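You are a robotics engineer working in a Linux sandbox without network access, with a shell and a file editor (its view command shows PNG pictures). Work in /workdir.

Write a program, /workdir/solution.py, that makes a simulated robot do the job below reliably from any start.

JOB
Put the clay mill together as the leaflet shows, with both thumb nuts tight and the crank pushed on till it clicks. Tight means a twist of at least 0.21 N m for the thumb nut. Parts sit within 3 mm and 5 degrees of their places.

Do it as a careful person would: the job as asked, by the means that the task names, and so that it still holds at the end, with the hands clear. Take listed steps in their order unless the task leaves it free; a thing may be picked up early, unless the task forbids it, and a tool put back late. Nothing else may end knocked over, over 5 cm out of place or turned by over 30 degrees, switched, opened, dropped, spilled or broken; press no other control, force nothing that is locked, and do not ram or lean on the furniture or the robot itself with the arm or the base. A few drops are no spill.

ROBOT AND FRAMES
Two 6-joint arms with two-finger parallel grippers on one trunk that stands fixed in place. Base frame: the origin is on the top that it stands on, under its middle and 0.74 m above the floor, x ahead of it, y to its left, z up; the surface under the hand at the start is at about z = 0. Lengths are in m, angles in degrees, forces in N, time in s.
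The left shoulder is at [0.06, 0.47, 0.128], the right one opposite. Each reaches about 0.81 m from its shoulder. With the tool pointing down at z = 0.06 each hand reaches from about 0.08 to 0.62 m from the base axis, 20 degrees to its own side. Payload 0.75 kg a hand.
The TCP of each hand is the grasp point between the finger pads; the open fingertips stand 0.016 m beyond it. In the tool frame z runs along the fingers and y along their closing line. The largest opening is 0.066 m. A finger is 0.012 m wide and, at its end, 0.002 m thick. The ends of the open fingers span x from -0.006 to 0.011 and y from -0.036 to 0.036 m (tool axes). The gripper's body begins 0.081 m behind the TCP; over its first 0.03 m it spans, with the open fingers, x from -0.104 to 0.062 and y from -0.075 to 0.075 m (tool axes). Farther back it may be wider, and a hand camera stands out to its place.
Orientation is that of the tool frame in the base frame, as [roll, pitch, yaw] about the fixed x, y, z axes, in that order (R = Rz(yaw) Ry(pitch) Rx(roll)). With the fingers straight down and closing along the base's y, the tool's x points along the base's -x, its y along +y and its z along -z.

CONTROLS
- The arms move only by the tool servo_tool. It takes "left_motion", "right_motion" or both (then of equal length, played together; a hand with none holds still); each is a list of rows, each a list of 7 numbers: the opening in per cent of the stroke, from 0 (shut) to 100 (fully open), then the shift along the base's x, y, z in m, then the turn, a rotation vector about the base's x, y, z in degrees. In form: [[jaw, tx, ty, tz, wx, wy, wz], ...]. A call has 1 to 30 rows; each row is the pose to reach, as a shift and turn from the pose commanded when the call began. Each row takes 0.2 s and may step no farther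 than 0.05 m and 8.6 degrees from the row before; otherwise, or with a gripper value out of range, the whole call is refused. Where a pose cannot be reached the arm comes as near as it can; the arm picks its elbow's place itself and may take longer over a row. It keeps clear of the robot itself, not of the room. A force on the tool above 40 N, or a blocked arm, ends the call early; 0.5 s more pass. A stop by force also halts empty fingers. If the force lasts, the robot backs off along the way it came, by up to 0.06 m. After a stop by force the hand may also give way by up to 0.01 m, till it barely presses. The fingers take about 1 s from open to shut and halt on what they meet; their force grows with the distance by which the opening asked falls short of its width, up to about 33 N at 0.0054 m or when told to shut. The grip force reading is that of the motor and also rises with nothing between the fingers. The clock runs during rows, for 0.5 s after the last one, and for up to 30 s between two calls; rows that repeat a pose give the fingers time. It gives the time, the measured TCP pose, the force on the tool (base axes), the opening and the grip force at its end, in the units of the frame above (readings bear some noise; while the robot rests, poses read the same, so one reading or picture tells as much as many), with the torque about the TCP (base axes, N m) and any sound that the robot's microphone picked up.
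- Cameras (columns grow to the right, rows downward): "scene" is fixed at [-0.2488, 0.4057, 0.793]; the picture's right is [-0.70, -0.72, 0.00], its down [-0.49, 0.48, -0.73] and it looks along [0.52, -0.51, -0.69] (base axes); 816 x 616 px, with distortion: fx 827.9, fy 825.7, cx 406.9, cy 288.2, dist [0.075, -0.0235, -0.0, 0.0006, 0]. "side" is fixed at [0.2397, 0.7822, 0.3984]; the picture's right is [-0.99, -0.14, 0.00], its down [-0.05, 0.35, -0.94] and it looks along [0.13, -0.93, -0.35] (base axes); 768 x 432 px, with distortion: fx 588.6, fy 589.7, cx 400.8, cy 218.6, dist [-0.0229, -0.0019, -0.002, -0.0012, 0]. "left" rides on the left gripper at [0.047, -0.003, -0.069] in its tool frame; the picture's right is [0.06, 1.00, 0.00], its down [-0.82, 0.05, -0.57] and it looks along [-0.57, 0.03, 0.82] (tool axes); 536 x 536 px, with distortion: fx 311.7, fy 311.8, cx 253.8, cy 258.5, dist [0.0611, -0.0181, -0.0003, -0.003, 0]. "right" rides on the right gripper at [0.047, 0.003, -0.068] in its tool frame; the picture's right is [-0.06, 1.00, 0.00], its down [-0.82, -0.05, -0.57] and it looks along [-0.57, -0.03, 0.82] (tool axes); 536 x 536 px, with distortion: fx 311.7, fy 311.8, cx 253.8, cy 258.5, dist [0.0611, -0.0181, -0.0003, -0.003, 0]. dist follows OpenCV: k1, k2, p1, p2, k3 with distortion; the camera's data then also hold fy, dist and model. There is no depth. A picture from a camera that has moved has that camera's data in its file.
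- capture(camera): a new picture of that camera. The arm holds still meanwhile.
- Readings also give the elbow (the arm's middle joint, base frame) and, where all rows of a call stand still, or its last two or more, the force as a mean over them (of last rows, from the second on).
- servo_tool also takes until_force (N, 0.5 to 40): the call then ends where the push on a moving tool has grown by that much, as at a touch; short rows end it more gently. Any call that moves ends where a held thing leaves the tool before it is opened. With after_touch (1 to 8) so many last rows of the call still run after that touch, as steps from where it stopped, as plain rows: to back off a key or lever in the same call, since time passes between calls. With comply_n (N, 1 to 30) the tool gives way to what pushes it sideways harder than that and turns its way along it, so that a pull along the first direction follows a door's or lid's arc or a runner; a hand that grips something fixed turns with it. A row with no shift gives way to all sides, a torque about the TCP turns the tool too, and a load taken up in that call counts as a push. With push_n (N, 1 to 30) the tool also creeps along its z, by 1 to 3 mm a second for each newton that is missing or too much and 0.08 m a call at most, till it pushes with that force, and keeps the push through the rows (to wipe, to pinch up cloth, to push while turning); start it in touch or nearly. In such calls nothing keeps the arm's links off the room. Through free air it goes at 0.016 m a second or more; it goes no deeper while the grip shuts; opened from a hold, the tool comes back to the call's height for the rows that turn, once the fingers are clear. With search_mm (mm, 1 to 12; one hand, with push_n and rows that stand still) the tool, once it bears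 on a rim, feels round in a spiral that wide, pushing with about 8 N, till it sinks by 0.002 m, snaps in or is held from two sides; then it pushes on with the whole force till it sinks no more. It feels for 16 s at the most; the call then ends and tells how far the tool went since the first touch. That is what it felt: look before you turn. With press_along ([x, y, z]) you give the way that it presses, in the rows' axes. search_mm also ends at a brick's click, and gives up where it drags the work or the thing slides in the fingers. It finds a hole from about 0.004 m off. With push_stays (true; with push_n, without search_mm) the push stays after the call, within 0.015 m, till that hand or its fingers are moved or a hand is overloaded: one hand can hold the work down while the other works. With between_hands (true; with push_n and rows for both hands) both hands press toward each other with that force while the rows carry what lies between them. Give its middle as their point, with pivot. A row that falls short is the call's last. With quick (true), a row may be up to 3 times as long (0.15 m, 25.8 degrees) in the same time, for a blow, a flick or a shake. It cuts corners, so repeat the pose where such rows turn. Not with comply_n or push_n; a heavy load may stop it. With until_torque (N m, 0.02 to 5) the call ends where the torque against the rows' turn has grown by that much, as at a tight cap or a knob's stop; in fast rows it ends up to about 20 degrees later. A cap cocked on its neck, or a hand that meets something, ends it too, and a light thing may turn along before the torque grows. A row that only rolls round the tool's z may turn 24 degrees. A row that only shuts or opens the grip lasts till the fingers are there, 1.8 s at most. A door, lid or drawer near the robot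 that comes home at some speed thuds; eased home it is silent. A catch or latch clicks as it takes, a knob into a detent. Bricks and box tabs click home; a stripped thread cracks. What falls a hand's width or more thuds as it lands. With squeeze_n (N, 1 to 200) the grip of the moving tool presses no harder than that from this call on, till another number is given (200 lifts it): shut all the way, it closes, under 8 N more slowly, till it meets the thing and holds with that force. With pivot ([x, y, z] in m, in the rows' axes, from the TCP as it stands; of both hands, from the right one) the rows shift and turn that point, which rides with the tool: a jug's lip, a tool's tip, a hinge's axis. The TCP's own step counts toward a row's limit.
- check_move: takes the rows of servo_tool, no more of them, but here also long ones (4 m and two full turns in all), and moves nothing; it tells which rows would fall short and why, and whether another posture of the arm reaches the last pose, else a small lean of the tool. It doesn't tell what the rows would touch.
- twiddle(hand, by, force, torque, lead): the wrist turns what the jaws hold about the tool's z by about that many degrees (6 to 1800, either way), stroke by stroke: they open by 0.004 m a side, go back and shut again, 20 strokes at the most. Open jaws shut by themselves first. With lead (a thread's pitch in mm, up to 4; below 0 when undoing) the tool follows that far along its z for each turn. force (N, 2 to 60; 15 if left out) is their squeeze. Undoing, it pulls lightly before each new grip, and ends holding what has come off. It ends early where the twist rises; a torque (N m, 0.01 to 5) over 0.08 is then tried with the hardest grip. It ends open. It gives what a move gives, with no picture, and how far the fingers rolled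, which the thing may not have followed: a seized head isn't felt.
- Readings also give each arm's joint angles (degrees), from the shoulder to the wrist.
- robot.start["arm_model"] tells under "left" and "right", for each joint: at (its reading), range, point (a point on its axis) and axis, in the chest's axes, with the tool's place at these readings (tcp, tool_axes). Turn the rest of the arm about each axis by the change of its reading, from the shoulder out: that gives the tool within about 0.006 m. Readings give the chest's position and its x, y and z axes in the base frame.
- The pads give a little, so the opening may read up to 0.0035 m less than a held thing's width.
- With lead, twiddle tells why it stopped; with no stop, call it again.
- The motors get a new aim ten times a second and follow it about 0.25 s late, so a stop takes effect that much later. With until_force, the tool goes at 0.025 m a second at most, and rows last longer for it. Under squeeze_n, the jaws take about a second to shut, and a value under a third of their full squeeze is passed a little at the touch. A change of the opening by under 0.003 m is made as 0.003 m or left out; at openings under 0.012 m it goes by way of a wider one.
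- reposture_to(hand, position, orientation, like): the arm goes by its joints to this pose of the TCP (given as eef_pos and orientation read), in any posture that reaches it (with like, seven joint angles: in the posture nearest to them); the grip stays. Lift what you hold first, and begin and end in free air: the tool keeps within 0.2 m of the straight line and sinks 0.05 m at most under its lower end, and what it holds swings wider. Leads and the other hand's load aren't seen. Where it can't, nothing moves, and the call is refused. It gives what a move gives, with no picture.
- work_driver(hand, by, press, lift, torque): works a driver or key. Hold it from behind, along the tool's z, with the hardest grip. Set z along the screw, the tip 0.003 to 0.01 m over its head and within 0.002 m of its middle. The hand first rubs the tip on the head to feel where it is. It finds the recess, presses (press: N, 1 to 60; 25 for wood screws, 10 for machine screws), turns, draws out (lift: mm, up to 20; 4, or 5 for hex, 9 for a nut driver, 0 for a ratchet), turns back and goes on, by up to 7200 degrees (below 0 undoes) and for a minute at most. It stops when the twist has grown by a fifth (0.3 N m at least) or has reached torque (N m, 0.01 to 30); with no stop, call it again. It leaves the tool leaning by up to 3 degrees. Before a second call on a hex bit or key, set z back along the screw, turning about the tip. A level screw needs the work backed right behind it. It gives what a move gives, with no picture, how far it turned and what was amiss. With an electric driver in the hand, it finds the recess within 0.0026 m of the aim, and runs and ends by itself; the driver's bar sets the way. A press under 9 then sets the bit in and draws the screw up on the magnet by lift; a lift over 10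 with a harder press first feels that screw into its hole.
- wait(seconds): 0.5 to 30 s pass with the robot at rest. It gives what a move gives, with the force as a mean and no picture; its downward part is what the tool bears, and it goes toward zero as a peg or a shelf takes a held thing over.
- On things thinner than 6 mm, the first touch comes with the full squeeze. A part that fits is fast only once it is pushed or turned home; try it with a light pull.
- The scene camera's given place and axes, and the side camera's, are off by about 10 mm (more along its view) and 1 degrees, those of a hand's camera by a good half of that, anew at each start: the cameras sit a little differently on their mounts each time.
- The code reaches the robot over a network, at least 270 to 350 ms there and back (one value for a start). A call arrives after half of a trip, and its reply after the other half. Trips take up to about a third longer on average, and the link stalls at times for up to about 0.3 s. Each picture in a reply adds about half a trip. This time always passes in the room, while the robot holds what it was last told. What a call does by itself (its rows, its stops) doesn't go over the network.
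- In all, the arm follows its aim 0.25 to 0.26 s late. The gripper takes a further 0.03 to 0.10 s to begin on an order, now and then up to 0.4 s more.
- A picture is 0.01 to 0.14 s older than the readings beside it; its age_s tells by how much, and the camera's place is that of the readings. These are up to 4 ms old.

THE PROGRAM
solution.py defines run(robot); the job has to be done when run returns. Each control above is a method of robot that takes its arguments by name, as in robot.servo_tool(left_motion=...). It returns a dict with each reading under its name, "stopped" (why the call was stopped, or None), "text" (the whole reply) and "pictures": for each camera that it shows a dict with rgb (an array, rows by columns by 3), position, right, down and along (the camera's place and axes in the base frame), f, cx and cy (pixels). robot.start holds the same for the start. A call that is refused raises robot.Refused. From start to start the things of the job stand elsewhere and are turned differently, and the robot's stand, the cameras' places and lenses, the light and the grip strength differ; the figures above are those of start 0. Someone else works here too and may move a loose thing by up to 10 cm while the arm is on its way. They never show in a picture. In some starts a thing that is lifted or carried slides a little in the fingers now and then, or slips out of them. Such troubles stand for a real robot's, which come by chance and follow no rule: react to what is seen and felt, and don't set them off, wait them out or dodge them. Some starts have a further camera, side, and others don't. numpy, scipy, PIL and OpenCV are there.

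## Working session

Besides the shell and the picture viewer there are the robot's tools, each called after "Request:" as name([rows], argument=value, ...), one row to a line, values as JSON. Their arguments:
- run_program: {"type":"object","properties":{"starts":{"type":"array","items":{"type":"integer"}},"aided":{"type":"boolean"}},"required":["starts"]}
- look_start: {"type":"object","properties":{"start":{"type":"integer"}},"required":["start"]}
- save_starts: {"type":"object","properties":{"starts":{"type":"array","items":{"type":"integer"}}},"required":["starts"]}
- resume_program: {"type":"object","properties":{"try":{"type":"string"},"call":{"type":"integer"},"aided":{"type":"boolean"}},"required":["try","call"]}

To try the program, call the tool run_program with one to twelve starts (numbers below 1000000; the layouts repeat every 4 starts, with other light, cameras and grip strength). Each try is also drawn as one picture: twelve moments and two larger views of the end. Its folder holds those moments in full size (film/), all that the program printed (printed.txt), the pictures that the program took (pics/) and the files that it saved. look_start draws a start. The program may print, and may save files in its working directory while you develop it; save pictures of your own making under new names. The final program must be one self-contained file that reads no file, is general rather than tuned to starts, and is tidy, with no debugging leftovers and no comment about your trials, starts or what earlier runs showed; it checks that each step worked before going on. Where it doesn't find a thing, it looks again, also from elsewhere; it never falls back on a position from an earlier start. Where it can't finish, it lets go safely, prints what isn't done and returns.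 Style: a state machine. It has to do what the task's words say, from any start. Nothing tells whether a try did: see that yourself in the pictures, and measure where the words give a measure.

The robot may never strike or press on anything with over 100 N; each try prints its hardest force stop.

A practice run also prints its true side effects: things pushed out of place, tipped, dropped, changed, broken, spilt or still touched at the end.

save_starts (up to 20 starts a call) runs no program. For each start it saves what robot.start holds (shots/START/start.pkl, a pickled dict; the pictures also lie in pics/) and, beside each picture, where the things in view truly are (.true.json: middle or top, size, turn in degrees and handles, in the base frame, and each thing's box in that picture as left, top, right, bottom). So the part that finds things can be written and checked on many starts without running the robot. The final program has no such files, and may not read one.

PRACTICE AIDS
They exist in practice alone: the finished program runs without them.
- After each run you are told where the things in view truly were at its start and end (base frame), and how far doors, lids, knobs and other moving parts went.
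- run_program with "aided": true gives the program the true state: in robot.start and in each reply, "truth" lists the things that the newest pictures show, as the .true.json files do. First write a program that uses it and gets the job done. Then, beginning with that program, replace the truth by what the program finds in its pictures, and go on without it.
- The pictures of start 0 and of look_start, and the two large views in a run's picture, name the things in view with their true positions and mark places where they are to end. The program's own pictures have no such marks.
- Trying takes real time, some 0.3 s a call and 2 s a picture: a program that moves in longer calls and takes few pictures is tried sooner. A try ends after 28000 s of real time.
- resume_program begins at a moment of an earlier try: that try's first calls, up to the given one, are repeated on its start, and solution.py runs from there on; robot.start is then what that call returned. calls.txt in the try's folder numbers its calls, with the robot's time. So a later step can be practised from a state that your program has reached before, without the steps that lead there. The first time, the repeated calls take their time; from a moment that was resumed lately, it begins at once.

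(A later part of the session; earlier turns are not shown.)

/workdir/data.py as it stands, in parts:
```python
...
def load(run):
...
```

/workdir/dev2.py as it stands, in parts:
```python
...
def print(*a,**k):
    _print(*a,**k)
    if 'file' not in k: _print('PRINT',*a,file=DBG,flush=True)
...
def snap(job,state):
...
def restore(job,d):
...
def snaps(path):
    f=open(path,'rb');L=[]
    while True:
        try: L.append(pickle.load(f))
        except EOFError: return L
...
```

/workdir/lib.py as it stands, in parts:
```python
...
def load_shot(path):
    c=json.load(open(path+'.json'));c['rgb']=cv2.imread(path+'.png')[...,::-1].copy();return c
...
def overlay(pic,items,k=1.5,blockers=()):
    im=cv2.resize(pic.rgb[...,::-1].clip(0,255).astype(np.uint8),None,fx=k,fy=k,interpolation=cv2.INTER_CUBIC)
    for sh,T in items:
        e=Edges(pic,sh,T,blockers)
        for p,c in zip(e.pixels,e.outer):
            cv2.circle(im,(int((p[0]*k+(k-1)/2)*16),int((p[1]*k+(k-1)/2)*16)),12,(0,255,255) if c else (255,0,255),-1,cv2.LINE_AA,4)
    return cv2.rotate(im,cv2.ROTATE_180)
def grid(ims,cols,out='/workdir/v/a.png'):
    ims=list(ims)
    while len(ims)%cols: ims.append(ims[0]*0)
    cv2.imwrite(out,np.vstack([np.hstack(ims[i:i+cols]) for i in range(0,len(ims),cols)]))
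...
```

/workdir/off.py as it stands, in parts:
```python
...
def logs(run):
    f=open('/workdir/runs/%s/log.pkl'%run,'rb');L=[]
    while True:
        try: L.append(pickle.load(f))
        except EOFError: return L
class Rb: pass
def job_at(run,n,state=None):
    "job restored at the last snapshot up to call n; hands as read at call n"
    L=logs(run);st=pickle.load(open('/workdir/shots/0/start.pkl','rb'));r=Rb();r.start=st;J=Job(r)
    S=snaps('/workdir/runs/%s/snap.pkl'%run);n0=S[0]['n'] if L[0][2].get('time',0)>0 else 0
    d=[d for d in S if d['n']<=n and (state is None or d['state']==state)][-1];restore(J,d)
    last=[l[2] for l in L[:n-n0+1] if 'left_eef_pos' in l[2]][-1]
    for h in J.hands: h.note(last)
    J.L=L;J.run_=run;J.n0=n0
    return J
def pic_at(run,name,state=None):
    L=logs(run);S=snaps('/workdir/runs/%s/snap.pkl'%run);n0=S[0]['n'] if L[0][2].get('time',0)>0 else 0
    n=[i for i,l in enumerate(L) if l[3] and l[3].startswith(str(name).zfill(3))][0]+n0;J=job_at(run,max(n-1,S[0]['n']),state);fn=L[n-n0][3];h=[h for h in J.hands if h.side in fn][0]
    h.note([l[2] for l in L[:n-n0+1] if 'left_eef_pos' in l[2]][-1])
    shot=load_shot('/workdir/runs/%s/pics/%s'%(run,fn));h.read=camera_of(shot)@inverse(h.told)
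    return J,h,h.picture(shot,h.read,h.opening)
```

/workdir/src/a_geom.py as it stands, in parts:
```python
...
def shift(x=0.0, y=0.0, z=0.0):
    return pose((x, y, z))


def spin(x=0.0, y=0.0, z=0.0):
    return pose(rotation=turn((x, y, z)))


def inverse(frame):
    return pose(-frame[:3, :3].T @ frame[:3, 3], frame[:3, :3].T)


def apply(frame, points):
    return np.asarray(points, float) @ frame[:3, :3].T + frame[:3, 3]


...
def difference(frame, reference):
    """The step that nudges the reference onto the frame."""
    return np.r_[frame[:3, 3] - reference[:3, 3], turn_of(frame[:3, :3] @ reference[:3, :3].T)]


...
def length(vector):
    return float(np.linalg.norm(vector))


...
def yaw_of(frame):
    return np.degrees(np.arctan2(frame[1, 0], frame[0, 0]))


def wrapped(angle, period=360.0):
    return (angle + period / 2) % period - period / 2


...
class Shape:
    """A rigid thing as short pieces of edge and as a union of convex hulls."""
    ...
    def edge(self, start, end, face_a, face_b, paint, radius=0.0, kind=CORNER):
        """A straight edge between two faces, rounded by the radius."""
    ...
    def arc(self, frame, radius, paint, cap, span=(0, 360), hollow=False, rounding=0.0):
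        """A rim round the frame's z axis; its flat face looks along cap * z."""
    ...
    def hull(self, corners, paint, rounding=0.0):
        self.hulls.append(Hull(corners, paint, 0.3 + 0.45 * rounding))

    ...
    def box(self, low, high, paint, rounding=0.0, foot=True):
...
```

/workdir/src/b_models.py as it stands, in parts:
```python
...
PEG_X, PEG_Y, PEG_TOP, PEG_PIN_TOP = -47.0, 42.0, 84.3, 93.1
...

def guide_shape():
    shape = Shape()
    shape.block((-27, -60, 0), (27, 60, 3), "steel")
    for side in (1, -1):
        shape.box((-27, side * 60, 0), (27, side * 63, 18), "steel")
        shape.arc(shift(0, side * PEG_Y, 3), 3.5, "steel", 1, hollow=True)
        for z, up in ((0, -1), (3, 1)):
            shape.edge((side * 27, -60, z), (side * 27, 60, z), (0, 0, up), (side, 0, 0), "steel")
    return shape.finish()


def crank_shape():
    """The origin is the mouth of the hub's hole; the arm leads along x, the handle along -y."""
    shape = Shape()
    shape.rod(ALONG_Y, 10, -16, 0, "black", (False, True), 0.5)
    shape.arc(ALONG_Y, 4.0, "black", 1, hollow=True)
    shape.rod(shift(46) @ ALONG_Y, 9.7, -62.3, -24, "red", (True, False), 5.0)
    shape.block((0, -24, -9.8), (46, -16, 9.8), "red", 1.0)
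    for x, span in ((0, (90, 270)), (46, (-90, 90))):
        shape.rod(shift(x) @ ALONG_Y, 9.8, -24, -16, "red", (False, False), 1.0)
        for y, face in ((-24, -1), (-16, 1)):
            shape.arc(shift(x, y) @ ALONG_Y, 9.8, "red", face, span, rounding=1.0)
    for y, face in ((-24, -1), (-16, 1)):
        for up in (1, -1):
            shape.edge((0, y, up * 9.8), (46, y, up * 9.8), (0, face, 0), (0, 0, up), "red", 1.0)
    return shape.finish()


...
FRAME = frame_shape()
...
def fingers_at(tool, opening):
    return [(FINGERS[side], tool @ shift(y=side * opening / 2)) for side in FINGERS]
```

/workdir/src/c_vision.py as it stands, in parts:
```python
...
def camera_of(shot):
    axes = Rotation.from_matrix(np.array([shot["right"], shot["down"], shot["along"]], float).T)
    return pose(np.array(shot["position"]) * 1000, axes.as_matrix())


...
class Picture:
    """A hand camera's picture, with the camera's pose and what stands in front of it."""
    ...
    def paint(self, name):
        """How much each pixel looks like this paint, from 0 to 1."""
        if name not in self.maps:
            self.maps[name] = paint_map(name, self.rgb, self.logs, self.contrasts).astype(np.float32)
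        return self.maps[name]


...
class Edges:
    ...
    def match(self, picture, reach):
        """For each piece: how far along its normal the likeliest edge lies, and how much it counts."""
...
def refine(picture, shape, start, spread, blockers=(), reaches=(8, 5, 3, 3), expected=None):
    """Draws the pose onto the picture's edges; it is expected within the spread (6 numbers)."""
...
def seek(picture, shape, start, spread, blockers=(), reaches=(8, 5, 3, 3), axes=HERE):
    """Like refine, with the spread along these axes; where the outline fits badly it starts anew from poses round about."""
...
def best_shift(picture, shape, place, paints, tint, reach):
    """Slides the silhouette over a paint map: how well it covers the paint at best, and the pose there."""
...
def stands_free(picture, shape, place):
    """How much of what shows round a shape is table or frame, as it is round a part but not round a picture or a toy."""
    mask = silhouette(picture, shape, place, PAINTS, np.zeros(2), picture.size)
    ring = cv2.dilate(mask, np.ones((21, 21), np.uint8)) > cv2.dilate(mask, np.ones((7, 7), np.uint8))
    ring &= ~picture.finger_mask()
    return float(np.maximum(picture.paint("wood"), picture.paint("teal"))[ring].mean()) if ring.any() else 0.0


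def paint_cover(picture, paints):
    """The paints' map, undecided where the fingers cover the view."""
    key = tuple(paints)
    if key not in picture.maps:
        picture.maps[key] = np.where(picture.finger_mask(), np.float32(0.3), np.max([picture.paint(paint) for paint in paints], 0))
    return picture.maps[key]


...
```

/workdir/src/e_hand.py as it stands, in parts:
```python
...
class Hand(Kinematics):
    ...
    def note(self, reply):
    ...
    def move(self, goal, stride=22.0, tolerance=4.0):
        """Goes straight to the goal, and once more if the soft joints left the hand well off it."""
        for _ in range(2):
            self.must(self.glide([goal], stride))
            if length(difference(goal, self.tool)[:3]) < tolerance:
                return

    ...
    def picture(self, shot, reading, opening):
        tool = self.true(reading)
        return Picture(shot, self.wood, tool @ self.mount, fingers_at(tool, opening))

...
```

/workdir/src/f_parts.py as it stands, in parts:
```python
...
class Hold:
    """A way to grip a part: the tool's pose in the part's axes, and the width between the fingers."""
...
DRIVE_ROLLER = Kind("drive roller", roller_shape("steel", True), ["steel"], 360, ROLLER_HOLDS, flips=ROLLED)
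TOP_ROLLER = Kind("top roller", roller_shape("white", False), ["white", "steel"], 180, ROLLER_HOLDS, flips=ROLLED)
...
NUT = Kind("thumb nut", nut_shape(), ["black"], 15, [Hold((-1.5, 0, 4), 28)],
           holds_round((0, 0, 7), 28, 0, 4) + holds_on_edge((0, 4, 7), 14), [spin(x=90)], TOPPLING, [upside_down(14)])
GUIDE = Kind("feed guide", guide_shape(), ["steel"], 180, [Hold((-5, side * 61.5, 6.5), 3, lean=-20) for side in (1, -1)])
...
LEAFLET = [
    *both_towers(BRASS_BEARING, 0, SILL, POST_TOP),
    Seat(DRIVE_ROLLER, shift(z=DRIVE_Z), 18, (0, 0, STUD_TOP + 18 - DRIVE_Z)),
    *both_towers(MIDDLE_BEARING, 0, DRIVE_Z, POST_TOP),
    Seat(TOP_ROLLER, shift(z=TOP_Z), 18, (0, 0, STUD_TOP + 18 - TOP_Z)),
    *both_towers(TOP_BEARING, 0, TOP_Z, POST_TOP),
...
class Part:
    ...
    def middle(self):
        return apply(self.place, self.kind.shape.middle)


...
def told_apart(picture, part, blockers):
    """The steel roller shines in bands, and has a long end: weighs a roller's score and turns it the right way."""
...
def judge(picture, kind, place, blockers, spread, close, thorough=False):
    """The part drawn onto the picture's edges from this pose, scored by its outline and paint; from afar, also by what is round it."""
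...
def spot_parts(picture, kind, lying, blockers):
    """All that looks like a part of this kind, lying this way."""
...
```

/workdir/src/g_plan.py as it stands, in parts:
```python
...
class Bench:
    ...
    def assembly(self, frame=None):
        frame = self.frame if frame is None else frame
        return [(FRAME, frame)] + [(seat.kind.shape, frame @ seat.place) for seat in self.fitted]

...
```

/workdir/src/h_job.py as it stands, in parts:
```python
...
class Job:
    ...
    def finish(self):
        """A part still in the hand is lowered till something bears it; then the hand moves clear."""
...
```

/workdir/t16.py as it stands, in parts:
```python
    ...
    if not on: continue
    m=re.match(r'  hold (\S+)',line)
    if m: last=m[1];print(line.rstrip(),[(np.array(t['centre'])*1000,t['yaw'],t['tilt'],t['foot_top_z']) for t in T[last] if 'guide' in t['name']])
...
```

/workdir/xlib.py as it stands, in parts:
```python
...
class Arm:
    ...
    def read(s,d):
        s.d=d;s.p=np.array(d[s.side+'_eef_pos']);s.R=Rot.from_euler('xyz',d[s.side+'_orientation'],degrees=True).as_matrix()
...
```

```bash
cd /workdir; export OPENBLAS_NUM_THREADS=1; cat > ev4.py <<'E'
# held guide against the truth
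from off import *
import re
if not os.path.exists('g.pkl'):
    D=[]
    for s in range(21,28):
        run='017_start%d'%s;L=logs(run);T={l[3]:l[2].get('truth',[]) for l in L if l[3]};st=None;on=False
        for line in open('runs/%s/debug.txt'%run):
            if line[0].isupper() and ' n=' in line and not line.startswith('PRINT'): st=line.split()[0];on='feed guide' in line
            m=re.match(r'  hold (\d+)(\S+)',line)
            if on and m and st in('CARRY','INSERT'):
                J,h,p=pic_at(run,m[1],st);t=[t for t in T[m[1]+m[2]] if 'guide' in t['name']][0]
                D.append((s,m[1],load_shot('runs/%s/pics/%s'%(run,m[1]+m[2])),h.wood,p.camera,h.tool,h.opening,J.bench.frame,J.move.hold.tool,t))
    pickle.dump(D,open('g.pkl','wb'))
E=[];ims=[]
for s,n,shot,wood,cam,tool,op,frame,hold,t in pickle.load(open('g.pkl','rb')):
    p=Picture(shot,wood,cam,fingers_at(tool,op));hold=Hold((-5,61.5*np.sign(hold[1,3]),6.5),3,lean=-20).tool
    fit=seek(p,GUIDE.shape,tool@inverse(hold),[2,.6,2,1,5,1],(),(10,6,4,3,3),tool)
    bl=[(x.kind.shape,frame@x.place) for x in LEAFLET[:12]]+[(GUIDE.shape,fit.place)]
    ff=refine(p,FRAME,frame,[2,2,2,.5,.5,.5],bl,(8,5,3,3),frame)
    rel=inverse(ff.place)@fit.place;c=apply(rel,(0,0,9));tr=np.array(t['centre'])*1000-(280,-110 if s%4==0 else -10,0)
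    tilt=np.degrees(np.arccos(rel[2,2]));E.append(np.r_[c-tr,tilt-t['tilt'],wrapped(yaw_of(rel)-t['yaw']-90,180)])
    if '-v' in sys.argv: print(s,n,E[-1],t['tilt'],round(fit.support,2),round(ff.support,2),difference(inverse(tool)@fit.place,inverse(hold)))
    if n in sys.argv: ims.append(overlay(p,[(GUIDE.shape,fit.place)],1.6)[330:,:620])
E=np.array(E);print(len(E),'mean',E.mean(0),'std',E.std(0),'max',np.abs(E).max(0))
if ims: grid(ims,2)
E
python ev4.py
python - <<'E'
import re
s=open('/workdir/src/b_models.py').read()
a=s.index('def guide_shape');b=s.index('def crank_shape')
s=s[:a]+'''def guide_shape():
    """Its thin edges mirror the table, so it shows as a sheet: its upper face."""
    shape = Shape()
    shape.hull([(x * half, y, z) for x in (1, -1) for y in (60, -60) for half, z in ((21, 0), (27, 3))], "steel")
    for side in (1, -1):
        shape.box((-27, side * 60, 0), (27, side * 63, 18), "steel", foot=False)
        shape.arc(shift(0, side * PEG_Y, 3), 3.5, "steel", 1, hollow=True)
        shape.edge((side * 27, -60, 3), (side * 27, 60, 3), (0, 0, 1), (0.3 * side, 0, -1), "steel")
    return shape.finish()


'''+s[b:]
open('/workdir/src/b_models.py','w').write(s)
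E
python ev4.py -v 1179 1348 1419 1345
```

```text
67 mean [ 3.25 -0.08 -0.08  2.29  0.39] std [1.61 0.32 1.85 9.13 0.42] max [ 5.97  0.99  4.49 33.63  1.32]
21 1152 [0.97 0.03 0.14 0.64 0.23] 2 0.83 0.79 [-0.03  0.44 -0.19 -0.24 -0.61 -0.06]
21 1154 [ 0.66  0.24  0.6  -0.03  0.13] 6 0.82 0.81 [-0.12  0.45 -0.11 -0.27 -0.62 -0.03]
21 1165 [ 1.35 -0.13  0.77  0.5   0.82] 5 0.82 0.86 [-0.03  0.46 -0.39 -0.33 -0.46 -0.01]
21 1178 [ 0.32  0.31 -2.19  0.57  1.24] 4 0.8 0.81 [-0.09  0.45 -0.32 -0.31 -0.61 -0.01]
21 1197 [1.24 0.44 0.07 0.02 0.29] 2 0.83 0.83 [-0.31  0.39 -0.06 -0.23 -1.07  0.02]
21 1210 [ 1.64  0.42 -0.61 -0.58  0.21] 1 0.87 0.79 [-0.35  0.34  0.24 -0.12 -1.14 -0.05]
21 1224 [2.06 0.27 0.09 0.55 0.34] 0 0.83 0.77 [-0.33  0.4   0.03 -0.27 -1.26 -0.07]
21 1315 [ 0.54  0.37  0.7  -0.54  0.58] 3 0.89 0.78 [ 1.09  0.33  0.54  0.12 -0.3   0.07]
21 1317 [ 0.32  0.51  1.15 -0.09  0.28] 4 0.87 0.77 [ 1.24  0.47  0.12 -0.12 -0.25  0.03]
21 1332 [ 0.65  0.17 -1.87 -0.54  0.6 ] 6 0.89 0.63 [ 1.09  0.43  0.26 -0.22 -0.44  0.04]
21 1345 [ 0.99  0.55  0.96 -0.59 -0.02] 14 0.89 0.69 [ 1.16  0.49 -0.03 -0.16 -0.45  0.09]
21 1360 [0.63 0.31 0.09 0.04 1.52] 16 0.88 0.84 [ 0.8   0.53 -0.46 -0.66 -1.84  0.12]
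21 1375 [1.31 0.86 0.67 0.3  0.23] 15 0.89 0.71 [ 0.88  0.4   0.06  0.1  -1.72  0.12]
21 1419 [ 1.1  -0.9   0.35  0.48 -0.35] 1 0.85 0.81 [ 5.68  0.26  2.12  0.01 -0.76  0.51]
21 1422 [ 1.06 -0.13  0.61 -1.29  0.21] 12 0.68 0.46 [ 5.72  0.14  1.74  0.37 -0.62  0.5 ]
22 1177 [ 1.42  0.67 -0.14 -0.5   0.15] 2 0.92 0.75 [ 0.13  0.35  0.86 -0.18  0.15 -0.15]
22 1179 [1.29 0.4  0.39 0.39 0.4 ] 2 0.91 0.75 [ 0.    0.28  1.02  0.04 -0.12 -0.1 ]
22 1193 [ 1.31  0.56 -2.42  0.19  0.46] 2 0.91 0.81 [ 0.02  0.34  0.85 -0.13 -0.1  -0.12]
22 1207 [ 0.23  0.4  -1.45  0.24  0.82] 2 0.89 0.8 [-0.02  0.34  0.83 -0.08 -0.19 -0.12]
22 1228 [ 0.72  0.2  -2.15  0.91  0.91] 1 0.89 0.79 [-0.12  0.34  0.88 -0.08 -0.39 -0.11]
22 1244 [ 0.27 -0.2  -1.43  0.77  0.76] 1 0.89 0.78 [-0.08  0.34  0.75 -0.1  -0.36 -0.11]
22 1260 [ 0.96  0.16 -2.45  0.6   1.2 ] 1 0.84 0.78 [-0.22  0.36  0.97 -0.18 -0.59 -0.14]
22 1311 [ 1.42  0.51  0.43 -0.65  0.34] 2 0.92 0.73 [ 0.44  0.37  1.   -0.15  0.15 -0.13]
22 1313 [ 0.39  0.51 -0.84  0.23  1.03] 2 0.91 0.78 [ 0.45  0.39  0.97 -0.19  0.2  -0.13]
22 1322 [ 1.59  0.08 -0.75 -0.19  0.15] 2 0.89 0.87 [ 0.42  0.37  0.85 -0.28  0.1  -0.15]
23 1326 [0.29 0.34 0.79 0.73 0.74] 0 0.87 0.79 [-0.68  0.22 -0.27 -0.14 -0.41 -0.13]
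23 1328 [ 0.38  0.12  0.3  -0.28 -0.03] 1 0.84 0.82 [-0.71  0.11 -0.34  0.13 -0.52 -0.05]
23 1343 [ 1.23  0.45  1.37  0.16 -0.32] 1 0.87 0.82 [-0.74  0.04  0.08  0.71 -0.56  0.06]
24 1308 [ 1.9   0.27  0.84 -0.4  -0.11] 1 0.79 0.81 [ 4.28 -0.12  0.97  0.05  0.66  0.09]
24 1310 [ 0.85 -0.31  1.41 -0.99 -0.12] 2 0.84 0.82 [ 4.32 -0.15  0.9   0.19  0.82  0.06]
24 1323 [ 1.   -0.27  0.81 -0.64 -0.32] 2 0.88 0.8 [ 4.2  -0.19  0.84  0.23  0.68  0.03]
24 1337 [ 0.88 -0.44  0.82  0.18  0.34] 1 0.9 0.79 [ 4.03 -0.2   1.09  0.12  0.43  0.04]
25 1128 [1.48 0.05 0.18 0.18 0.44] 1 0.87 0.86 [ 2.54  0.57 -0.64  0.08 -0.33 -0.09]
25 1130 [ 2.87  0.02 -0.98  4.27  1.07] 3 0.83 0.87 [ 0.7   0.71  0.59 -0.79 -4.82 -0.25]
25 1141 [ 2.19  0.29 -0.05 -0.35 -0.1 ] 3 0.89 0.9 [ 2.44  0.52 -0.6   0.09 -0.49 -0.04]
25 1155 [ 2.7   0.09 -0.2   0.38  0.78] 2 0.88 0.9 [ 2.49  0.58 -0.69 -0.16 -0.46 -0.13]
25 1172 [ 2.44 -0.28 -0.04 -0.25  0.65] 2 0.9 0.87 [ 2.51  0.6  -0.78 -0.11 -0.43 -0.09]
25 1186 [ 2.76 -0.29 -0.54  0.38  0.02] 1 0.91 0.89 [ 2.47  0.55 -0.72  0.   -0.57 -0.08]
25 1199 [ 2.51 -0.12 -0.64  0.09  0.62] 2 0.84 0.86 [ 2.51  0.6  -0.77 -0.06 -0.56 -0.12]
25 1259 [ 2.39 -0.31 -0.12 -0.45  0.51] 2 0.84 0.86 [ 1.33  0.52 -0.13  0.25 -0.83  0.01]
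25 1261 [ 1.44  0.16 -0.44 -0.08  0.45] 2 0.88 0.87 [ 1.32  0.65 -0.09  0.11 -0.81 -0.02]
25 1276 [2.55 0.13 0.17 0.34 0.57] 1 0.88 0.87 [ 1.19  0.61 -0.07  0.16 -0.99  0.02]
25 1289 [ 1.95  0.74 -0.6   0.48  0.48] 1 0.88 0.87 [ 1.19  0.62 -0.11  0.28 -1.03  0.05]
25 1303 [ 2.49  0.38 -0.36 -0.34  0.42] 2 0.84 0.88 [ 1.23  0.59 -0.27  0.21 -1.07  0.  ]
25 1317 [ 2.02 -0.16  0.24 -0.18  0.12] 2 0.9 0.88 [ 1.12  0.57 -0.2   0.32 -1.23  0.05]
25 1332 [ 2.43 -0.26 -0.04 -0.42  0.16] 2 0.88 0.89 [ 1.27  0.63 -0.56 -0.11 -1.08 -0.07]
25 1385 [ 0.97  0.17 -0.45  0.58  0.23] 0 0.88 0.87 [ 3.18  0.46 -0.92  0.15 -0.18 -0.05]
25 1387 [ 1.46  0.07 -0.47  0.47  0.37] 2 0.89 0.86 [ 3.09  0.48 -0.76  0.07 -0.25 -0.08]
25 1401 [ 2.29 -0.17 -0.3   0.06  0.3 ] 2 0.86 0.9 [ 2.77  0.58 -0.37  0.21 -0.71 -0.02]
25 1416 [ 2.66  0.09 -0.44  0.33  0.23] 2 0.89 0.9 [ 2.77  0.59 -0.57  0.27 -0.7   0.05]
25 1431 [ 2.25 -0.04 -0.05  0.09  0.33] 2 0.87 0.9 [ 2.79  0.58 -0.59  0.34 -0.71  0.05]
25 1444 [ 1.78 -0.04  0.35 -0.64  0.74] 2 0.92 0.89 [ 2.91  0.63 -0.92 -0.3  -0.56 -0.15]
25 1462 [ 2.72 -0.09 -0.43 -0.3   0.11] 1 0.87 0.86 [ 2.83  0.63 -0.77 -0.24 -0.68 -0.16]
25 1516 [ 1.6  -0.71 -0.18  0.68 -0.4 ] 0 0.85 0.87 [ 4.2   0.25 -1.63  0.36 -0.39  0.51]
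25 1518 [ 1.78 -0.46  0.49 -0.51 -0.09] 3 0.87 0.87 [ 4.25  0.3  -1.85  0.28 -0.33  0.46]
26 1200 [0.12 0.06 1.02 0.64 0.49] 3 0.84 0.84 [ 1.04  0.24  0.45  0.29 -0.86 -0.18]
26 1202 [ 1.92  0.02  1.06 -0.45 -0.07] 4 0.83 0.87 [ 1.1   0.19  1.07  0.39 -0.45 -0.22]
26 1217 [ 1.45 -0.19  0.73 -0.76  0.26] 5 0.86 0.93 [ 1.12  0.12  1.49  0.59 -0.03 -0.21]
26 1231 [ 1.15  0.04 -0.69 -0.64  0.14] 4 0.85 0.89 [ 1.06  0.19  1.17  0.26  0.02 -0.14]
26 1245 [1.17 0.42 0.09 0.07 0.44] 2 0.84 0.86 [ 1.01  0.15  1.42  0.33  0.01 -0.17]
26 1261 [ 1.77 -0.44 -0.4   0.17  0.26] 0 0.84 0.88 [ 0.95  0.11  1.67  0.38 -0.08 -0.2 ]
26 1274 [ 1.21 -0.03 -1.93 -0.48  0.77] 3 0.88 0.66 [ 0.93  0.18  1.08  0.27 -0.43 -0.15]
26 1332 [ 0.97 -0.17  1.07 -0.07  0.02] 1 0.87 0.84 [ 0.73  0.11  0.75  0.45 -0.07 -0.19]
26 1334 [ 0.65 -0.48 -0.63 -0.23  0.49] 3 0.88 0.79 [ 0.75  0.11  1.15  0.33  0.25 -0.19]
26 1348 [ 1.42 -0.66 -4.57 -0.19  0.98] 6 0.85 0.64 [ 0.69  0.17  1.01  0.15  0.2  -0.16]
27 1212 [0.78 0.54 0.55 0.38 0.45] 2 0.8 0.78 [ 0.7   0.53 -0.31 -0.34 -0.87 -0.26]
27 1214 [ 1.81  0.38  0.3  -0.41  0.61] 4 0.84 0.87 [ 0.59  0.36  0.12  0.05 -0.7  -0.14]
67 mean [ 1.42  0.08 -0.17  0.05  0.38] std [0.74 0.36 1.05 0.7  0.39] max [2.87 0.9  4.57 4.27 1.52]
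```

View /workdir/v/a.png

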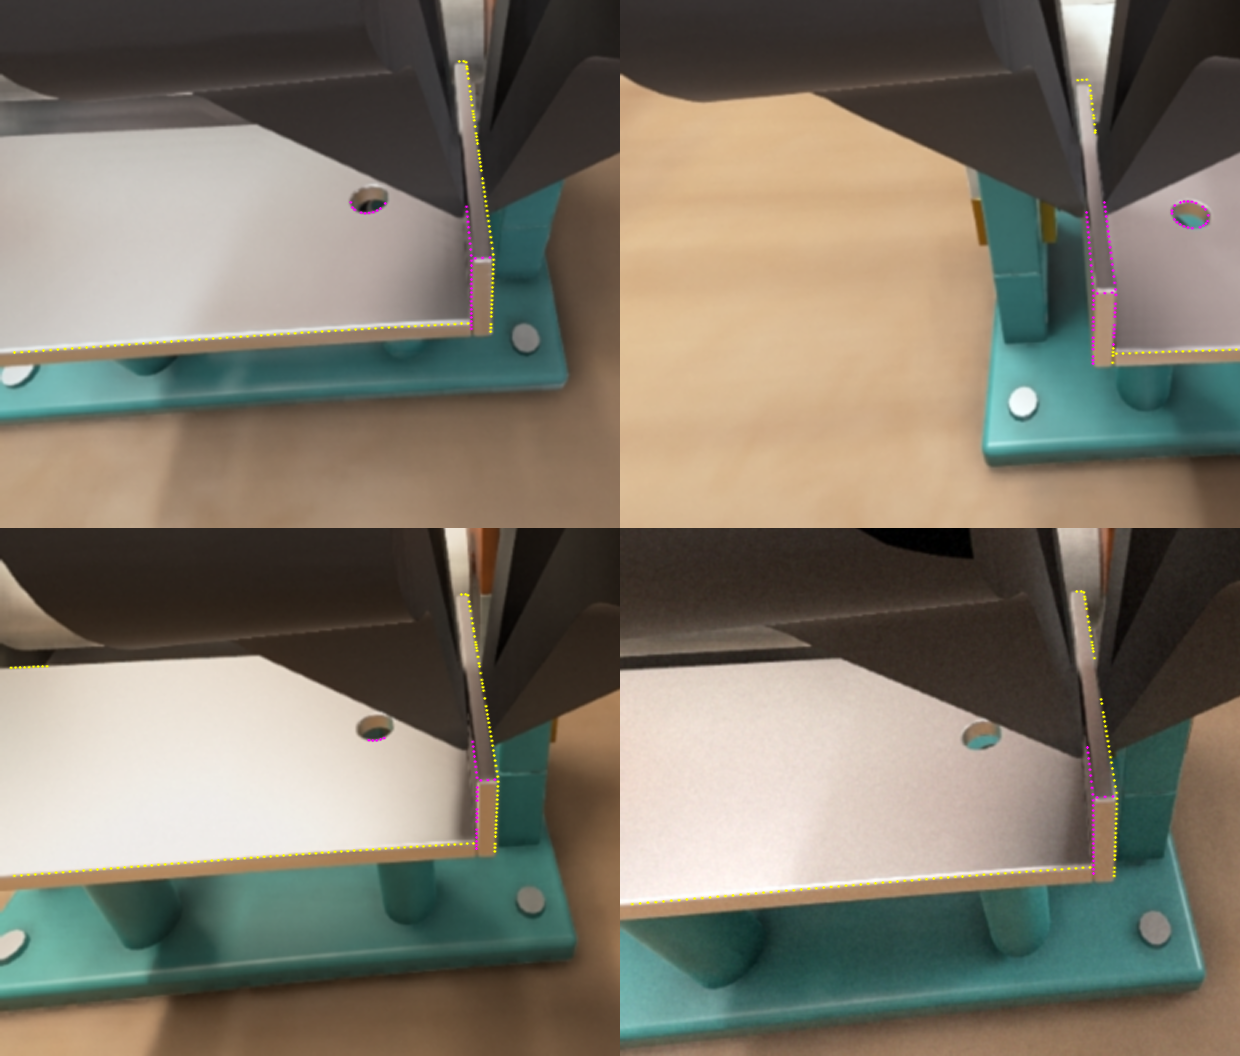

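```bash
cd /workdir; export OPENBLAS_NUM_THREADS=1; cat > ev5.py <<'E'
from off import *
E={};ims=[]
for s,n,shot,wood,cam,tool,op,frame,hold,t in pickle.load(open('g.pkl','rb')):
    p=Picture(shot,wood,cam,fingers_at(tool,op));hold=Hold((-5,61.5*np.sign(hold[1,3]),6.5),3,lean=-20).tool
    fit=seek(p,GUIDE.shape,tool@inverse(hold),[2,.6,2,1,1.5,1],(),(10,6,4,3,3),tool)
    bl=[(x.kind.shape,frame@x.place) for x in LEAFLET[:12]]+[(GUIDE.shape,fit.place)]
    row=[]
    for sp in (None,[2,2,2,.5,.5,.5],[.3,.3,.1,.1,.1,.1],[.1,.1,.1,.05,.05,.05]):
        F=frame if sp is None else refine(p,FRAME,frame,sp,bl,(8,5,3,3),frame).place
        rel=inverse(F)@fit.place;c=apply(rel,(0,0,9));tr=np.array(t['centre'])*1000-(280,-110 if s%4==0 else -10,0)
        row+=list(c-tr)
    E.setdefault(s,[]).append(row)
    if n in sys.argv: ims.append(overlay(p,[(FRAME,refine(p,FRAME,frame,[2,2,2,.5,.5,.5],bl,(8,5,3,3),frame).place)],2,bl)[560:,:800])
for s in E: print(s,np.mean(E[s],0),np.std(E[s],0)[:6])
if ims: grid(ims,2)
E
python ev5.py 1155 1193 1328 1310
```

```text
21 [0.81 0.27 0.81 0.93 0.22 0.14 0.87 0.23 0.8  0.88 0.17 0.83] [0.42 0.3  0.52 0.47 0.38 0.95]
22 [ 0.63  1.38  1.11  0.95  0.33 -1.07  0.94  0.29  1.16  0.79  1.03  1.21] [0.3  0.18 0.34 0.49 0.25 1.01]
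23 [1.7  0.33 0.72 0.61 0.31 0.84 0.46 0.39 0.63 1.71 0.28 0.73] [0.29 0.2  0.26 0.42 0.14 0.44]
24 [ 0.31  1.17  2.1   1.22 -0.18  0.9   0.72 -0.43  2.07  0.57  0.97  2.25] [0.34 0.19 0.23 0.42 0.27 0.24]
25 [ 1.67  0.17  0.45  2.03 -0.03 -0.12  1.16  0.24  0.37  1.27  0.22  0.23] [0.37 0.27 0.34 0.5  0.29 0.31]
26 [ 0.46  0.71  1.33  1.18 -0.14 -0.44  0.82 -0.03  1.36  0.56  0.28  1.43] [0.35 0.29 0.47 0.48 0.31 1.66]
27 [ 1.75 -0.02  0.06  1.23  0.44  0.48  0.76  0.47 -0.01  1.24  0.25 -0.2 ] [0.14 0.07 0.14 0.44 0.06 0.  ]
```

View /workdir/v/a.png

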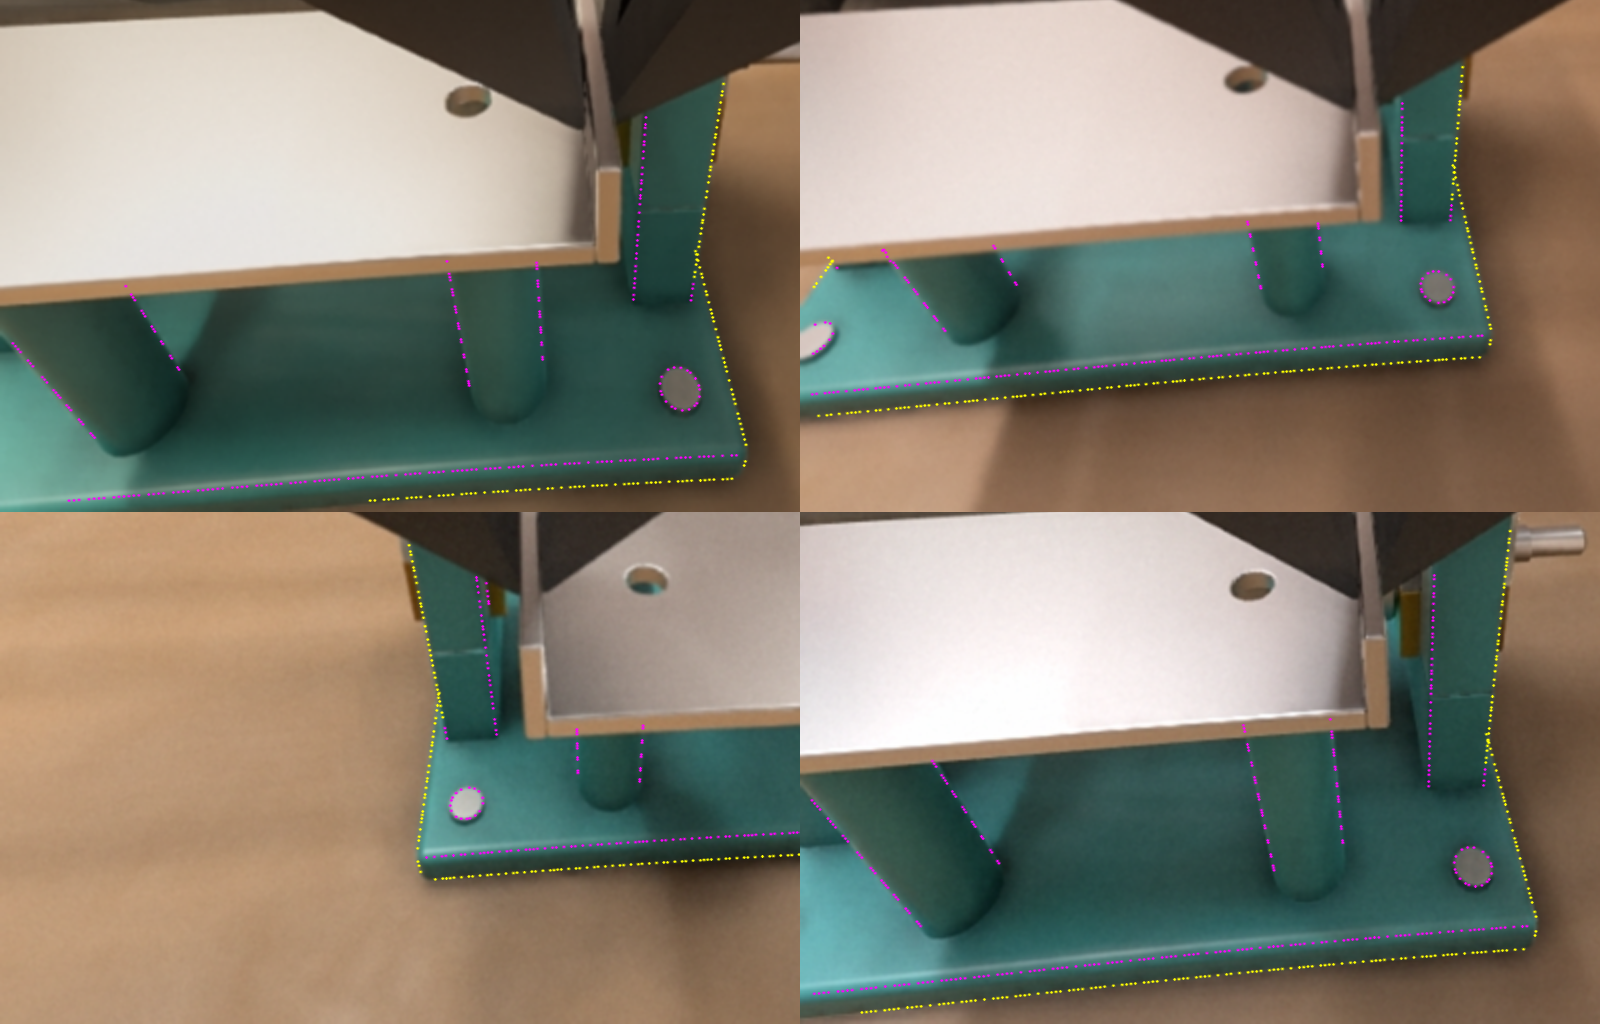

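```bash
cd /workdir; export OPENBLAS_NUM_THREADS=1; cat > ev6.py <<'E'
# held parts against the truth, for several priors of the frame
from off import *
import re
def collect(runs):
    D=[]
    for run in runs:
        L=logs(run);S=snaps('runs/%s/snap.pkl'%run);st=pickle.load(open('/workdir/shots/0/start.pkl','rb'));r=Rb();r.start=st;J=Job(r);last=None
        names=set(re.findall(r'  hold (\S+)',open('runs/%s/debug.txt'%run).read()));seen=set()
        for n,l in enumerate(L):
            if 'left_eef_pos' in l[2]: last=l[2]
            if l[3] in names:
                d=[d for d in S if d['n']<n][-1]
                if d['state']!='INSERT' or d['n'] in seen: continue
                seen.add(d['n']);restore(J,d);h=J.hand;h.note(last);path='runs/%s/pics/%s'%(run,l[3]);h.read=camera_of(json.load(open(path+'.json')))@inverse(h.told)
                k=J.move.part.kind;T=[t for t in l[2]['truth'] if t['name']==k.name]
                if T: D.append((run,path,h.wood,h.tool@h.mount,h.tool,h.opening,J.bench.frame,d['fitted'],KINDS.index(k),J.held,min(T,key=lambda t:length(np.array(t['centre'])*1000-h.tool[:3,3]))))
    return D
KINDS=list(dict.fromkeys(s.kind for s in LEAFLET))
if not os.path.exists('h.pkl'): pickle.dump(collect(['017_start%d'%s for s in range(20,28)]),open('h.pkl','wb'))
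E={}
for run,path,wood,cam,tool,op,frame,fitted,k,held,t in pickle.load(open('h.pkl','rb')):
    k=KINDS[k];p=Picture(load_shot(path),wood,cam,fingers_at(tool,op));s=int(run.split('start')[1])
    spread = {NUT: [2, 0.6, 2, 1, 1, 1], GUIDE: [2, 0.6, 2, 1, 1.5, 1]}.get(k, [0.05 if k.rolls else 2, 0.6, 2, 1, 3, 1])
    if k is GUIDE: held=inverse(Hold((-5,61.5*np.sign(inverse(held)[1,3]),6.5),3,lean=-20).tool)
    fit=seek(p,k.shape,tool@held,spread,(),(10,6,4,3,3),tool)
    bl=[(LEAFLET[i].kind.shape,frame@LEAFLET[i].place) for i in fitted]+[(k.shape,fit.place)];row=[]
    for sp in (None,[2,2,2,.5,.5,.5],[.6,.6,.3,.15,.15,.15],[.3,.3,.15,.07,.07,.07]):
        F=frame if sp is None else refine(p,FRAME,frame,sp,bl,(8,5,3,3),frame).place
        row+=list(apply(inverse(F)@fit.place,k.shape.middle)-np.array(t['centre'])*1000+(280,-110 if s%4==0 else -10,0))
    E.setdefault(k.name,[]).append(row)
for k in E: print('%-15s%3d'%(k,len(E[k])),np.mean(E[k],0),'\n                  ',np.std(E[k],0))
E
sed -i 's/for half, z in ((21, 0), (27, 3))\]/for half, z in ((21, 0), (26.6, 3))]/; s/shape.box((-27, side \* 60, 0), (27, side \* 63, 18), "steel", foot=False)/shape.box((-26.8, side * 60, 0), (26.8, side * 63, 18), "steel", foot=False)/; s/shape.edge((side \* 27, -60, 3), (side \* 27, 60, 3)/shape.edge((side * 26.6, -60, 3), (side * 26.6, 60, 3)/' src/b_models.py; time python ev6.py
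```

```text
brass bearing   16 [ 0.73  0.18 -0.11  0.7   0.16 -0.58  0.72  0.14 -0.31  0.8   0.12 -0.17] 
                   [0.52 0.38 0.4  0.41 0.3  0.46 0.41 0.34 0.39 0.35 0.35 0.38]
drive roller     7 [-0.19  0.48  2.05  0.2  -0.23  1.2   0.18 -0.21  1.31  0.13 -0.16  1.51] 
                   [0.68 0.48 0.77 0.44 0.47 0.76 0.42 0.43 0.74 0.43 0.43 0.77]
middle bearing  14 [ 0.58  0.06  0.21  0.54  0.03 -0.56  0.55  0.   -0.04  0.61 -0.01  0.13] 
                   [0.34 0.44 0.38 0.38 0.3  0.44 0.39 0.3  0.31 0.36 0.3  0.35]
top roller       7 [-0.29  0.13  2.4  -0.03 -0.4   1.5  -0.06 -0.32  1.67 -0.12 -0.29  1.91] 
                   [0.59 0.67 0.48 0.34 0.63 0.4  0.33 0.62 0.41 0.36 0.63 0.42]
top bearing     14 [ 0.79  0.1   0.16  0.9   0.06 -1.08  0.82  0.04 -0.01  0.82  0.02  0.11] 
                   [0.45 0.36 0.55 0.28 0.3  0.81 0.27 0.32 0.54 0.25 0.35 0.56]
bridge bar      14 [ 0.6  -0.11  0.64  0.54 -0.21  0.1   0.67 -0.16  0.5   0.66 -0.15  0.6 ] 
                   [0.45 0.34 0.59 0.65 0.41 0.71 0.42 0.37 0.63 0.32 0.31 0.59]
thumb nut       14 [ 0.   -0.18  0.32  0.08 -0.2  -0.71  0.25 -0.15  0.04  0.12 -0.18  0.26] 
                   [0.55 0.49 0.55 0.38 0.34 0.42 0.55 0.7  0.48 0.62 0.61 0.51]
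feed guide      14 [0.25 0.5  1.45 0.37 0.12 0.79 0.18 0.07 1.26 0.11 0.09 1.39] 
                   [0.74 0.56 0.72 0.64 0.32 0.72 0.4  0.3  0.71 0.39 0.27 0.79]
crank            7 [-0.29 -0.51  1.25 -0.4  -0.22  1.24 -0.29 -0.49  1.28 -0.44 -0.57  1.27] 
                   [0.84 0.34 0.94 0.97 1.37 1.6  1.13 0.32 0.88 0.38 0.36 0.92]
real	0m27.909s
user	0m27.448s
sys	0m0.327s
```

```bash
cd /workdir; cat > st1.py <<'E'
import re,sys,collections
for run in sys.argv[1:]:
    out=[];name=None
    for line in open('runs/%s/debug.txt'%run):
        m=re.match(r'(INSERT|TIGHTEN|STRAIGHTEN|CLICK) n=\d+ t=\d+ (.*) (left|right)$',line.strip())
        if m:
            w=m[2].split();tag=w[0][:2]+w[1][0] if len(w)>1 else 'cr'
            if m[1]=='INSERT': out.append([tag,0,0,''])
            elif m[1]=='TIGHTEN': out[-1][2]+=1
            else: out[-1][3]+=m[1][0]
        if line.startswith('  lined'): out[-1][1]+=1
    print(run,' '.join('%s%d%s%s'%(t,a,'/%d'%b if b else '',c) for t,a,b,c in out))
E
python st1.py 017_start2{1,2,3,4,5,6,7}; grep -h "twist" runs/017_start2*/debug.txt | cut -c1-170; awk '/INSERT.*thumb nut/{f=1} f' runs/017_start24/debug.txt | cut -c1-140 | head -30
```

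```text
017_start21 brb1 brb1 drr1 mib1 mib1 tor1 tob1 tob1 brb1 brb1 thn1/6 thn1/6 feg6 feg5 feg1 cr6 cr3
017_start22 brb1 brb1 drr2 mib1 mib1 tor1 tob1 tob1 brb1 brb1 thn1/6 thn1/6 feg6 feg2 cr1C
017_start23 brb1 brb1 drr1 mib1 mib1 tor1 tob1 tob1 brb1 brb1 thn1/6 thn1/6 feg2 cr3C
017_start24 brb1 brb1 drr2 mib1 mib1 tor1 tob1 tob1 brb1 brb1 thn1/6 thn1/6 feg3 cr1C
017_start25 brb1 brb1 drr1 mib1 mib1 tor1 tob1 tob1 brb1 brb2 thn1/6 thn1/6 feg6 feg6 feg6 feg1 cr2C
017_start26 brb1 brb1 drr1 mib1 mib1 tor1 tob1 tob1 brb1 brb1 thn1/6 thn1/6 feg6 feg2
017_start27 brb1 brb1 drr1 mib2 mib1 tor1 tob1 tob1 brb1 brb1 thn1/6 thn2/6 feg1 cr1C
  twist True [-0.01, 0.01, 0.02, -0.01, 0.0, 0.01, 0.02, 0.02, 0.02, 0.02, 0.04, 0.02, 0.02, 0.26, 0.42, 0.46]
  twist True [0.26, 0.42, 0.46, 0.0, 0.04, 0.16, 0.37, 0.35, 0.36, 0.25, 0.18, 0.07, 0.25, 0.34, 0.41, 0.5]
  twist True [0.01, 0.04, 0.0, 0.01, 0.01, 0.01, 0.0, 0.03, 0.01, 0.02, 0.2, 0.24, 0.31, 0.36, 0.42, 0.53]
  twist True [0.01, 0.01, 0.0, 0.03, 0.01, 0.02, 0.2, 0.24, 0.31, 0.36, 0.42, 0.53, 0.01, -0.01, 0.21, 0.46]
  twist True [-0.01, 0.01, 0.03, 0.02, 0.01, 0.03, 0.04, 0.01, 0.0, 0.01, 0.0, 0.01, 0.04, 0.23, 0.42, 0.48]
  twist True [0.04, 0.23, 0.42, 0.48, 0.0, 0.05, 0.15, 0.41, 0.33, 0.25, 0.23, 0.17, 0.22, 0.31, 0.44, 0.47]
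  twist True [0.0, 0.02, 0.02, 0.02, -0.01, 0.02, 0.03, 0.05, 0.04, 0.0, 0.16, 0.27, 0.35, 0.43, 0.44, 0.51]
  twist True [0.04, 0.0, 0.16, 0.27, 0.35, 0.43, 0.44, 0.51, 0.02, 0.03, 0.03, 0.18, 0.23, 0.29, 0.39, 0.45]
  twist True [0.04, 0.02, 0.04, 0.02, -0.01, 0.02, 0.0, 0.0, 0.05, 0.06, 0.16, 0.27, 0.32, 0.38, 0.44, 0.48]
  twist True [0.0, 0.05, 0.06, 0.16, 0.27, 0.32, 0.38, 0.44, 0.48, 0.02, 0.05, 0.11, 0.34, 0.42, 0.44, 0.47]
  twist True [0.03, 0.01, 0.05, 0.01, 0.01, 0.0, 0.05, 0.05, 0.0, 0.01, 0.03, 0.15, 0.27, 0.38, 0.39, 0.49]
  twist True [0.01, 0.0, 0.05, 0.05, 0.0, 0.01, 0.03, 0.15, 0.27, 0.38, 0.39, 0.49, 0.0, 0.02, 0.23, 0.45]
  twist True [0.02, 0.01, 0.0, 0.02, 0.01, 0.02, 0.04, 0.03, 0.01, 0.0, 0.0, 0.01, 0.12, 0.36, 0.41, 0.47]
  twist True [0.04, 0.03, 0.01, 0.0, 0.0, 0.01, 0.12, 0.36, 0.41, 0.47, 0.01, -0.01, 0.03, 0.18, 0.34, 0.48]
INSERT n=904 t=2172 thumb nut (right) right
  hold 973_right 0.8 0.84 open 26.8 [  -0.45   -0.06   -3.28    1.2    -0.43 -147.5 ]
  sight 0.91 0.2 frame [-0.91  0.27  0.35  0.19  0.03  0.1 ] off [ 0.09  0.05 22.39  0.28 -0.55 -0.12]
  lined (0, 0) [-1.06  0.52 12.57 -0.07  0.13  0.27] [-1.1 -0.8 -0.2]
  feed to 6.1 -> 6.55 n 916 [ 0.65  0.04  6.55  0.2  -0.29  0.2 ] F [ 1.9 -0.7  3. ]
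  roll 319 True j6 158.79 [0.22 0.23 4.82] [ 0.1 -2.   7.3] 0.02 26.8
TIGHTEN n=923 t=2229 thumb nut (right) right
  roll -320 True j6 -158.8 False [2.3 4.8 1.1] -0.04 39.5
  sight 0.9 0.21 frame [-1.04  0.14 -0.02  0.23 -0.02  0.11]
  seat 998_right [ 0.26 -0.12  6.17 -0.18  0.31 -0.03] 0.81 1.0
  roll 320 True j6 158.68 [ 0.12 -0.27  5.91] [ 1.4 -0.1  4. ] 0.05 26.3
TIGHTEN n=938 t=2276 thumb nut (right) right
  roll -320 True j6 -158.57 False [3.5 5.1 0.8] -0.01 40.3
  sight 0.9 0.19 frame [-1.03  0.14  0.04  0.25  0.    0.14]
  seat 1014_right [ 0.13 -0.12  4.72 -0.23  0.26 -0.  ] 0.82 1.0
  roll 320 True j6 159.03 [-0.03 -0.32  4.45] [-1.  -1.3  3.9] -0.02 26.8
TIGHTEN n=953 t=2321 thumb nut (right) right
  roll -320 True j6 -158.78 False [2.5 3.8 0.8] 0.04 39.8
  sight 0.91 0.19 frame [-0.85  0.07  0.25  0.24 -0.01  0.12]
  seat 1029_right [ 0.19 -0.02  3.77  0.02  0.35 -0.04] 0.81 1.0
  roll 320 True j6 158.39 [0.06 0.07 3.76] [1.3 0.  3.5] 0.04 26.5
TIGHTEN n=967 t=2363 thumb nut (right) right
  roll -320 True j6 -158.71 False [ 1.9  4.2 -0.1] -0.02 40.3
  sight 0.91 0.19 frame [-0.86 -0.    0.05  0.22  0.04  0.11]
  seat 1043_right [ 0.19  0.07  2.97 -0.07  0.34 -0.04] 0.81 1.0
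  roll 320 True j6 158.41 [ 0.16 -0.16  2.7 ] [-0.6 -0.8  4.8] 0.01 26.5
TIGHTEN n=981 t=2406 thumb nut (right) right
  roll -320 True j6 -159.01 False [2.  3.7 2.1] -0.02 40.3
  sight 0.9 0.2 frame [-0.94  0.1   0.1   0.24  0.06  0.12]
  seat 1058_right [ 0.14 -0.05  1.91 -0.32  0.22 -0.02] 0.8 1.0
```

```bash
cd /workdir; export OPENBLAS_NUM_THREADS=1; cat > t18.py <<'E'
from off import *
run=sys.argv[1];L=logs(run);S=snaps('runs/%s/snap.pkl'%run);d=S[0]
st=pickle.load(open('/workdir/shots/0/start.pkl','rb'));r=Rb();r.start=st;J=Job(r);restore(J,d);ims=[]
tr={t['name']:t for l in L[:200] for t in l[2].get('truth',[])}
off=J.bench.frame@shift(-280,110 if int(run.split('start')[1])%4==0 else 10)
for n,l in enumerate(L[:d['n']]):
    if 'left_eef_pos' in l[2]: last=l[2]
    if l[3] and 'right' in l[3]:
        h=J.hands[0];h.note(last);shot=load_shot('runs/%s/pics/%s'%(run,l[3]));h.read=camera_of(shot)@inverse(h.told);p=h.picture(shot,h.read,h.opening);o=[]
        for k in (DRIVE_ROLLER,TOP_ROLLER):
            t=tr[k.name];P=off@shift(*np.array(t['centre'])*1000)@spin(z=t['yaw'])@shift(*-k.shape.middle)
            fit=refine(p,k.shape,P,[6,6,.3,.4,.4,9],J.bench.assembly(),(6,4,3,3))
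            if fit.shown>.3:
                cover,_=best_shift(p,k.shape,fit.place,k.paints,paint_cover(p,k.paints),1)
                part=judge(p,k,P,J.bench.assembly(),6.,False);s0=part.score;part=told_apart(p,part,J.bench.assembly())
                print(l[3],k.name,'sup %.2f shown %.2f cover %.2f free %.2f score %.2f told %.2f'%(fit.support,fit.shown,cover,stands_free(p,k.shape,fit.place),s0,part.score),'found',[(x.middle.round(),round(x.score,2)) for x in spot_parts(p,k,k.lyings[0],J.bench.assembly())]);o.append((k.shape,fit.place))
        if o: ims+=[overlay(p,o,1),cv2.rotate(cv2.cvtColor((255*p.paint('steel')).astype(np.uint8),cv2.COLOR_GRAY2BGR),cv2.ROTATE_180)]
grid([cv2.resize(i,None,fx=.8,fy=.8) for i in ims[:8]],4)
E
python t18.py 017_start20
```

```text
013_right drive roller sup 0.20 shown 0.40 cover 0.27 free 0.02 score 0.02 told 0.01 found [(array([ 395., -456.,   26.]), np.float64(0.3))]
013_right top roller sup 0.87 shown 0.98 cover 0.94 free 0.55 score 0.53 told 0.53 found [(array([ 292., -348.,   26.]), np.float64(0.52))]
017_right drive roller sup 0.18 shown 0.40 cover 0.25 free 0.01 score 0.02 told 0.01 found []
017_right top roller sup 0.88 shown 0.99 cover 0.93 free 0.55 score 0.53 told 0.53 found [(array([ 292., -348.,   26.]), np.float64(0.53))]
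020_right top roller sup 0.90 shown 0.63 cover 0.65 free 0.50 score 0.27 told 0.27 found [(array([ 293., -346.,   26.]), np.float64(0.28))]
036_right drive roller sup 0.48 shown 0.55 cover 0.41 free 0.32 score 0.06 told 0.07 found []
039_right top roller sup 0.46 shown 0.34 cover 0.47 free 0.30 score 0.04 told 0.02 found []
044_right drive roller sup 0.53 shown 0.58 cover 0.52 free 0.21 score 0.09 told 0.09 found [(array([ 588., -208.,   26.]), np.float64(0.27))]
044_right top roller sup 0.85 shown 0.97 cover 0.93 free 0.53 score 0.48 told 0.43 found [(array([ 293., -348.,   26.]), np.float64(0.44)), (array([ 293., -348.,   26.]), np.float64(0.44))]
049_right drive roller sup 0.24 shown 1.00 cover 0.66 free 0.32 score 0.10 told 0.09 found []
049_right top roller sup 0.47 shown 0.88 cover 0.72 free 0.61 score 0.36 told 0.36 found [(array([ 292., -348.,   26.]), np.float64(0.37))]
```

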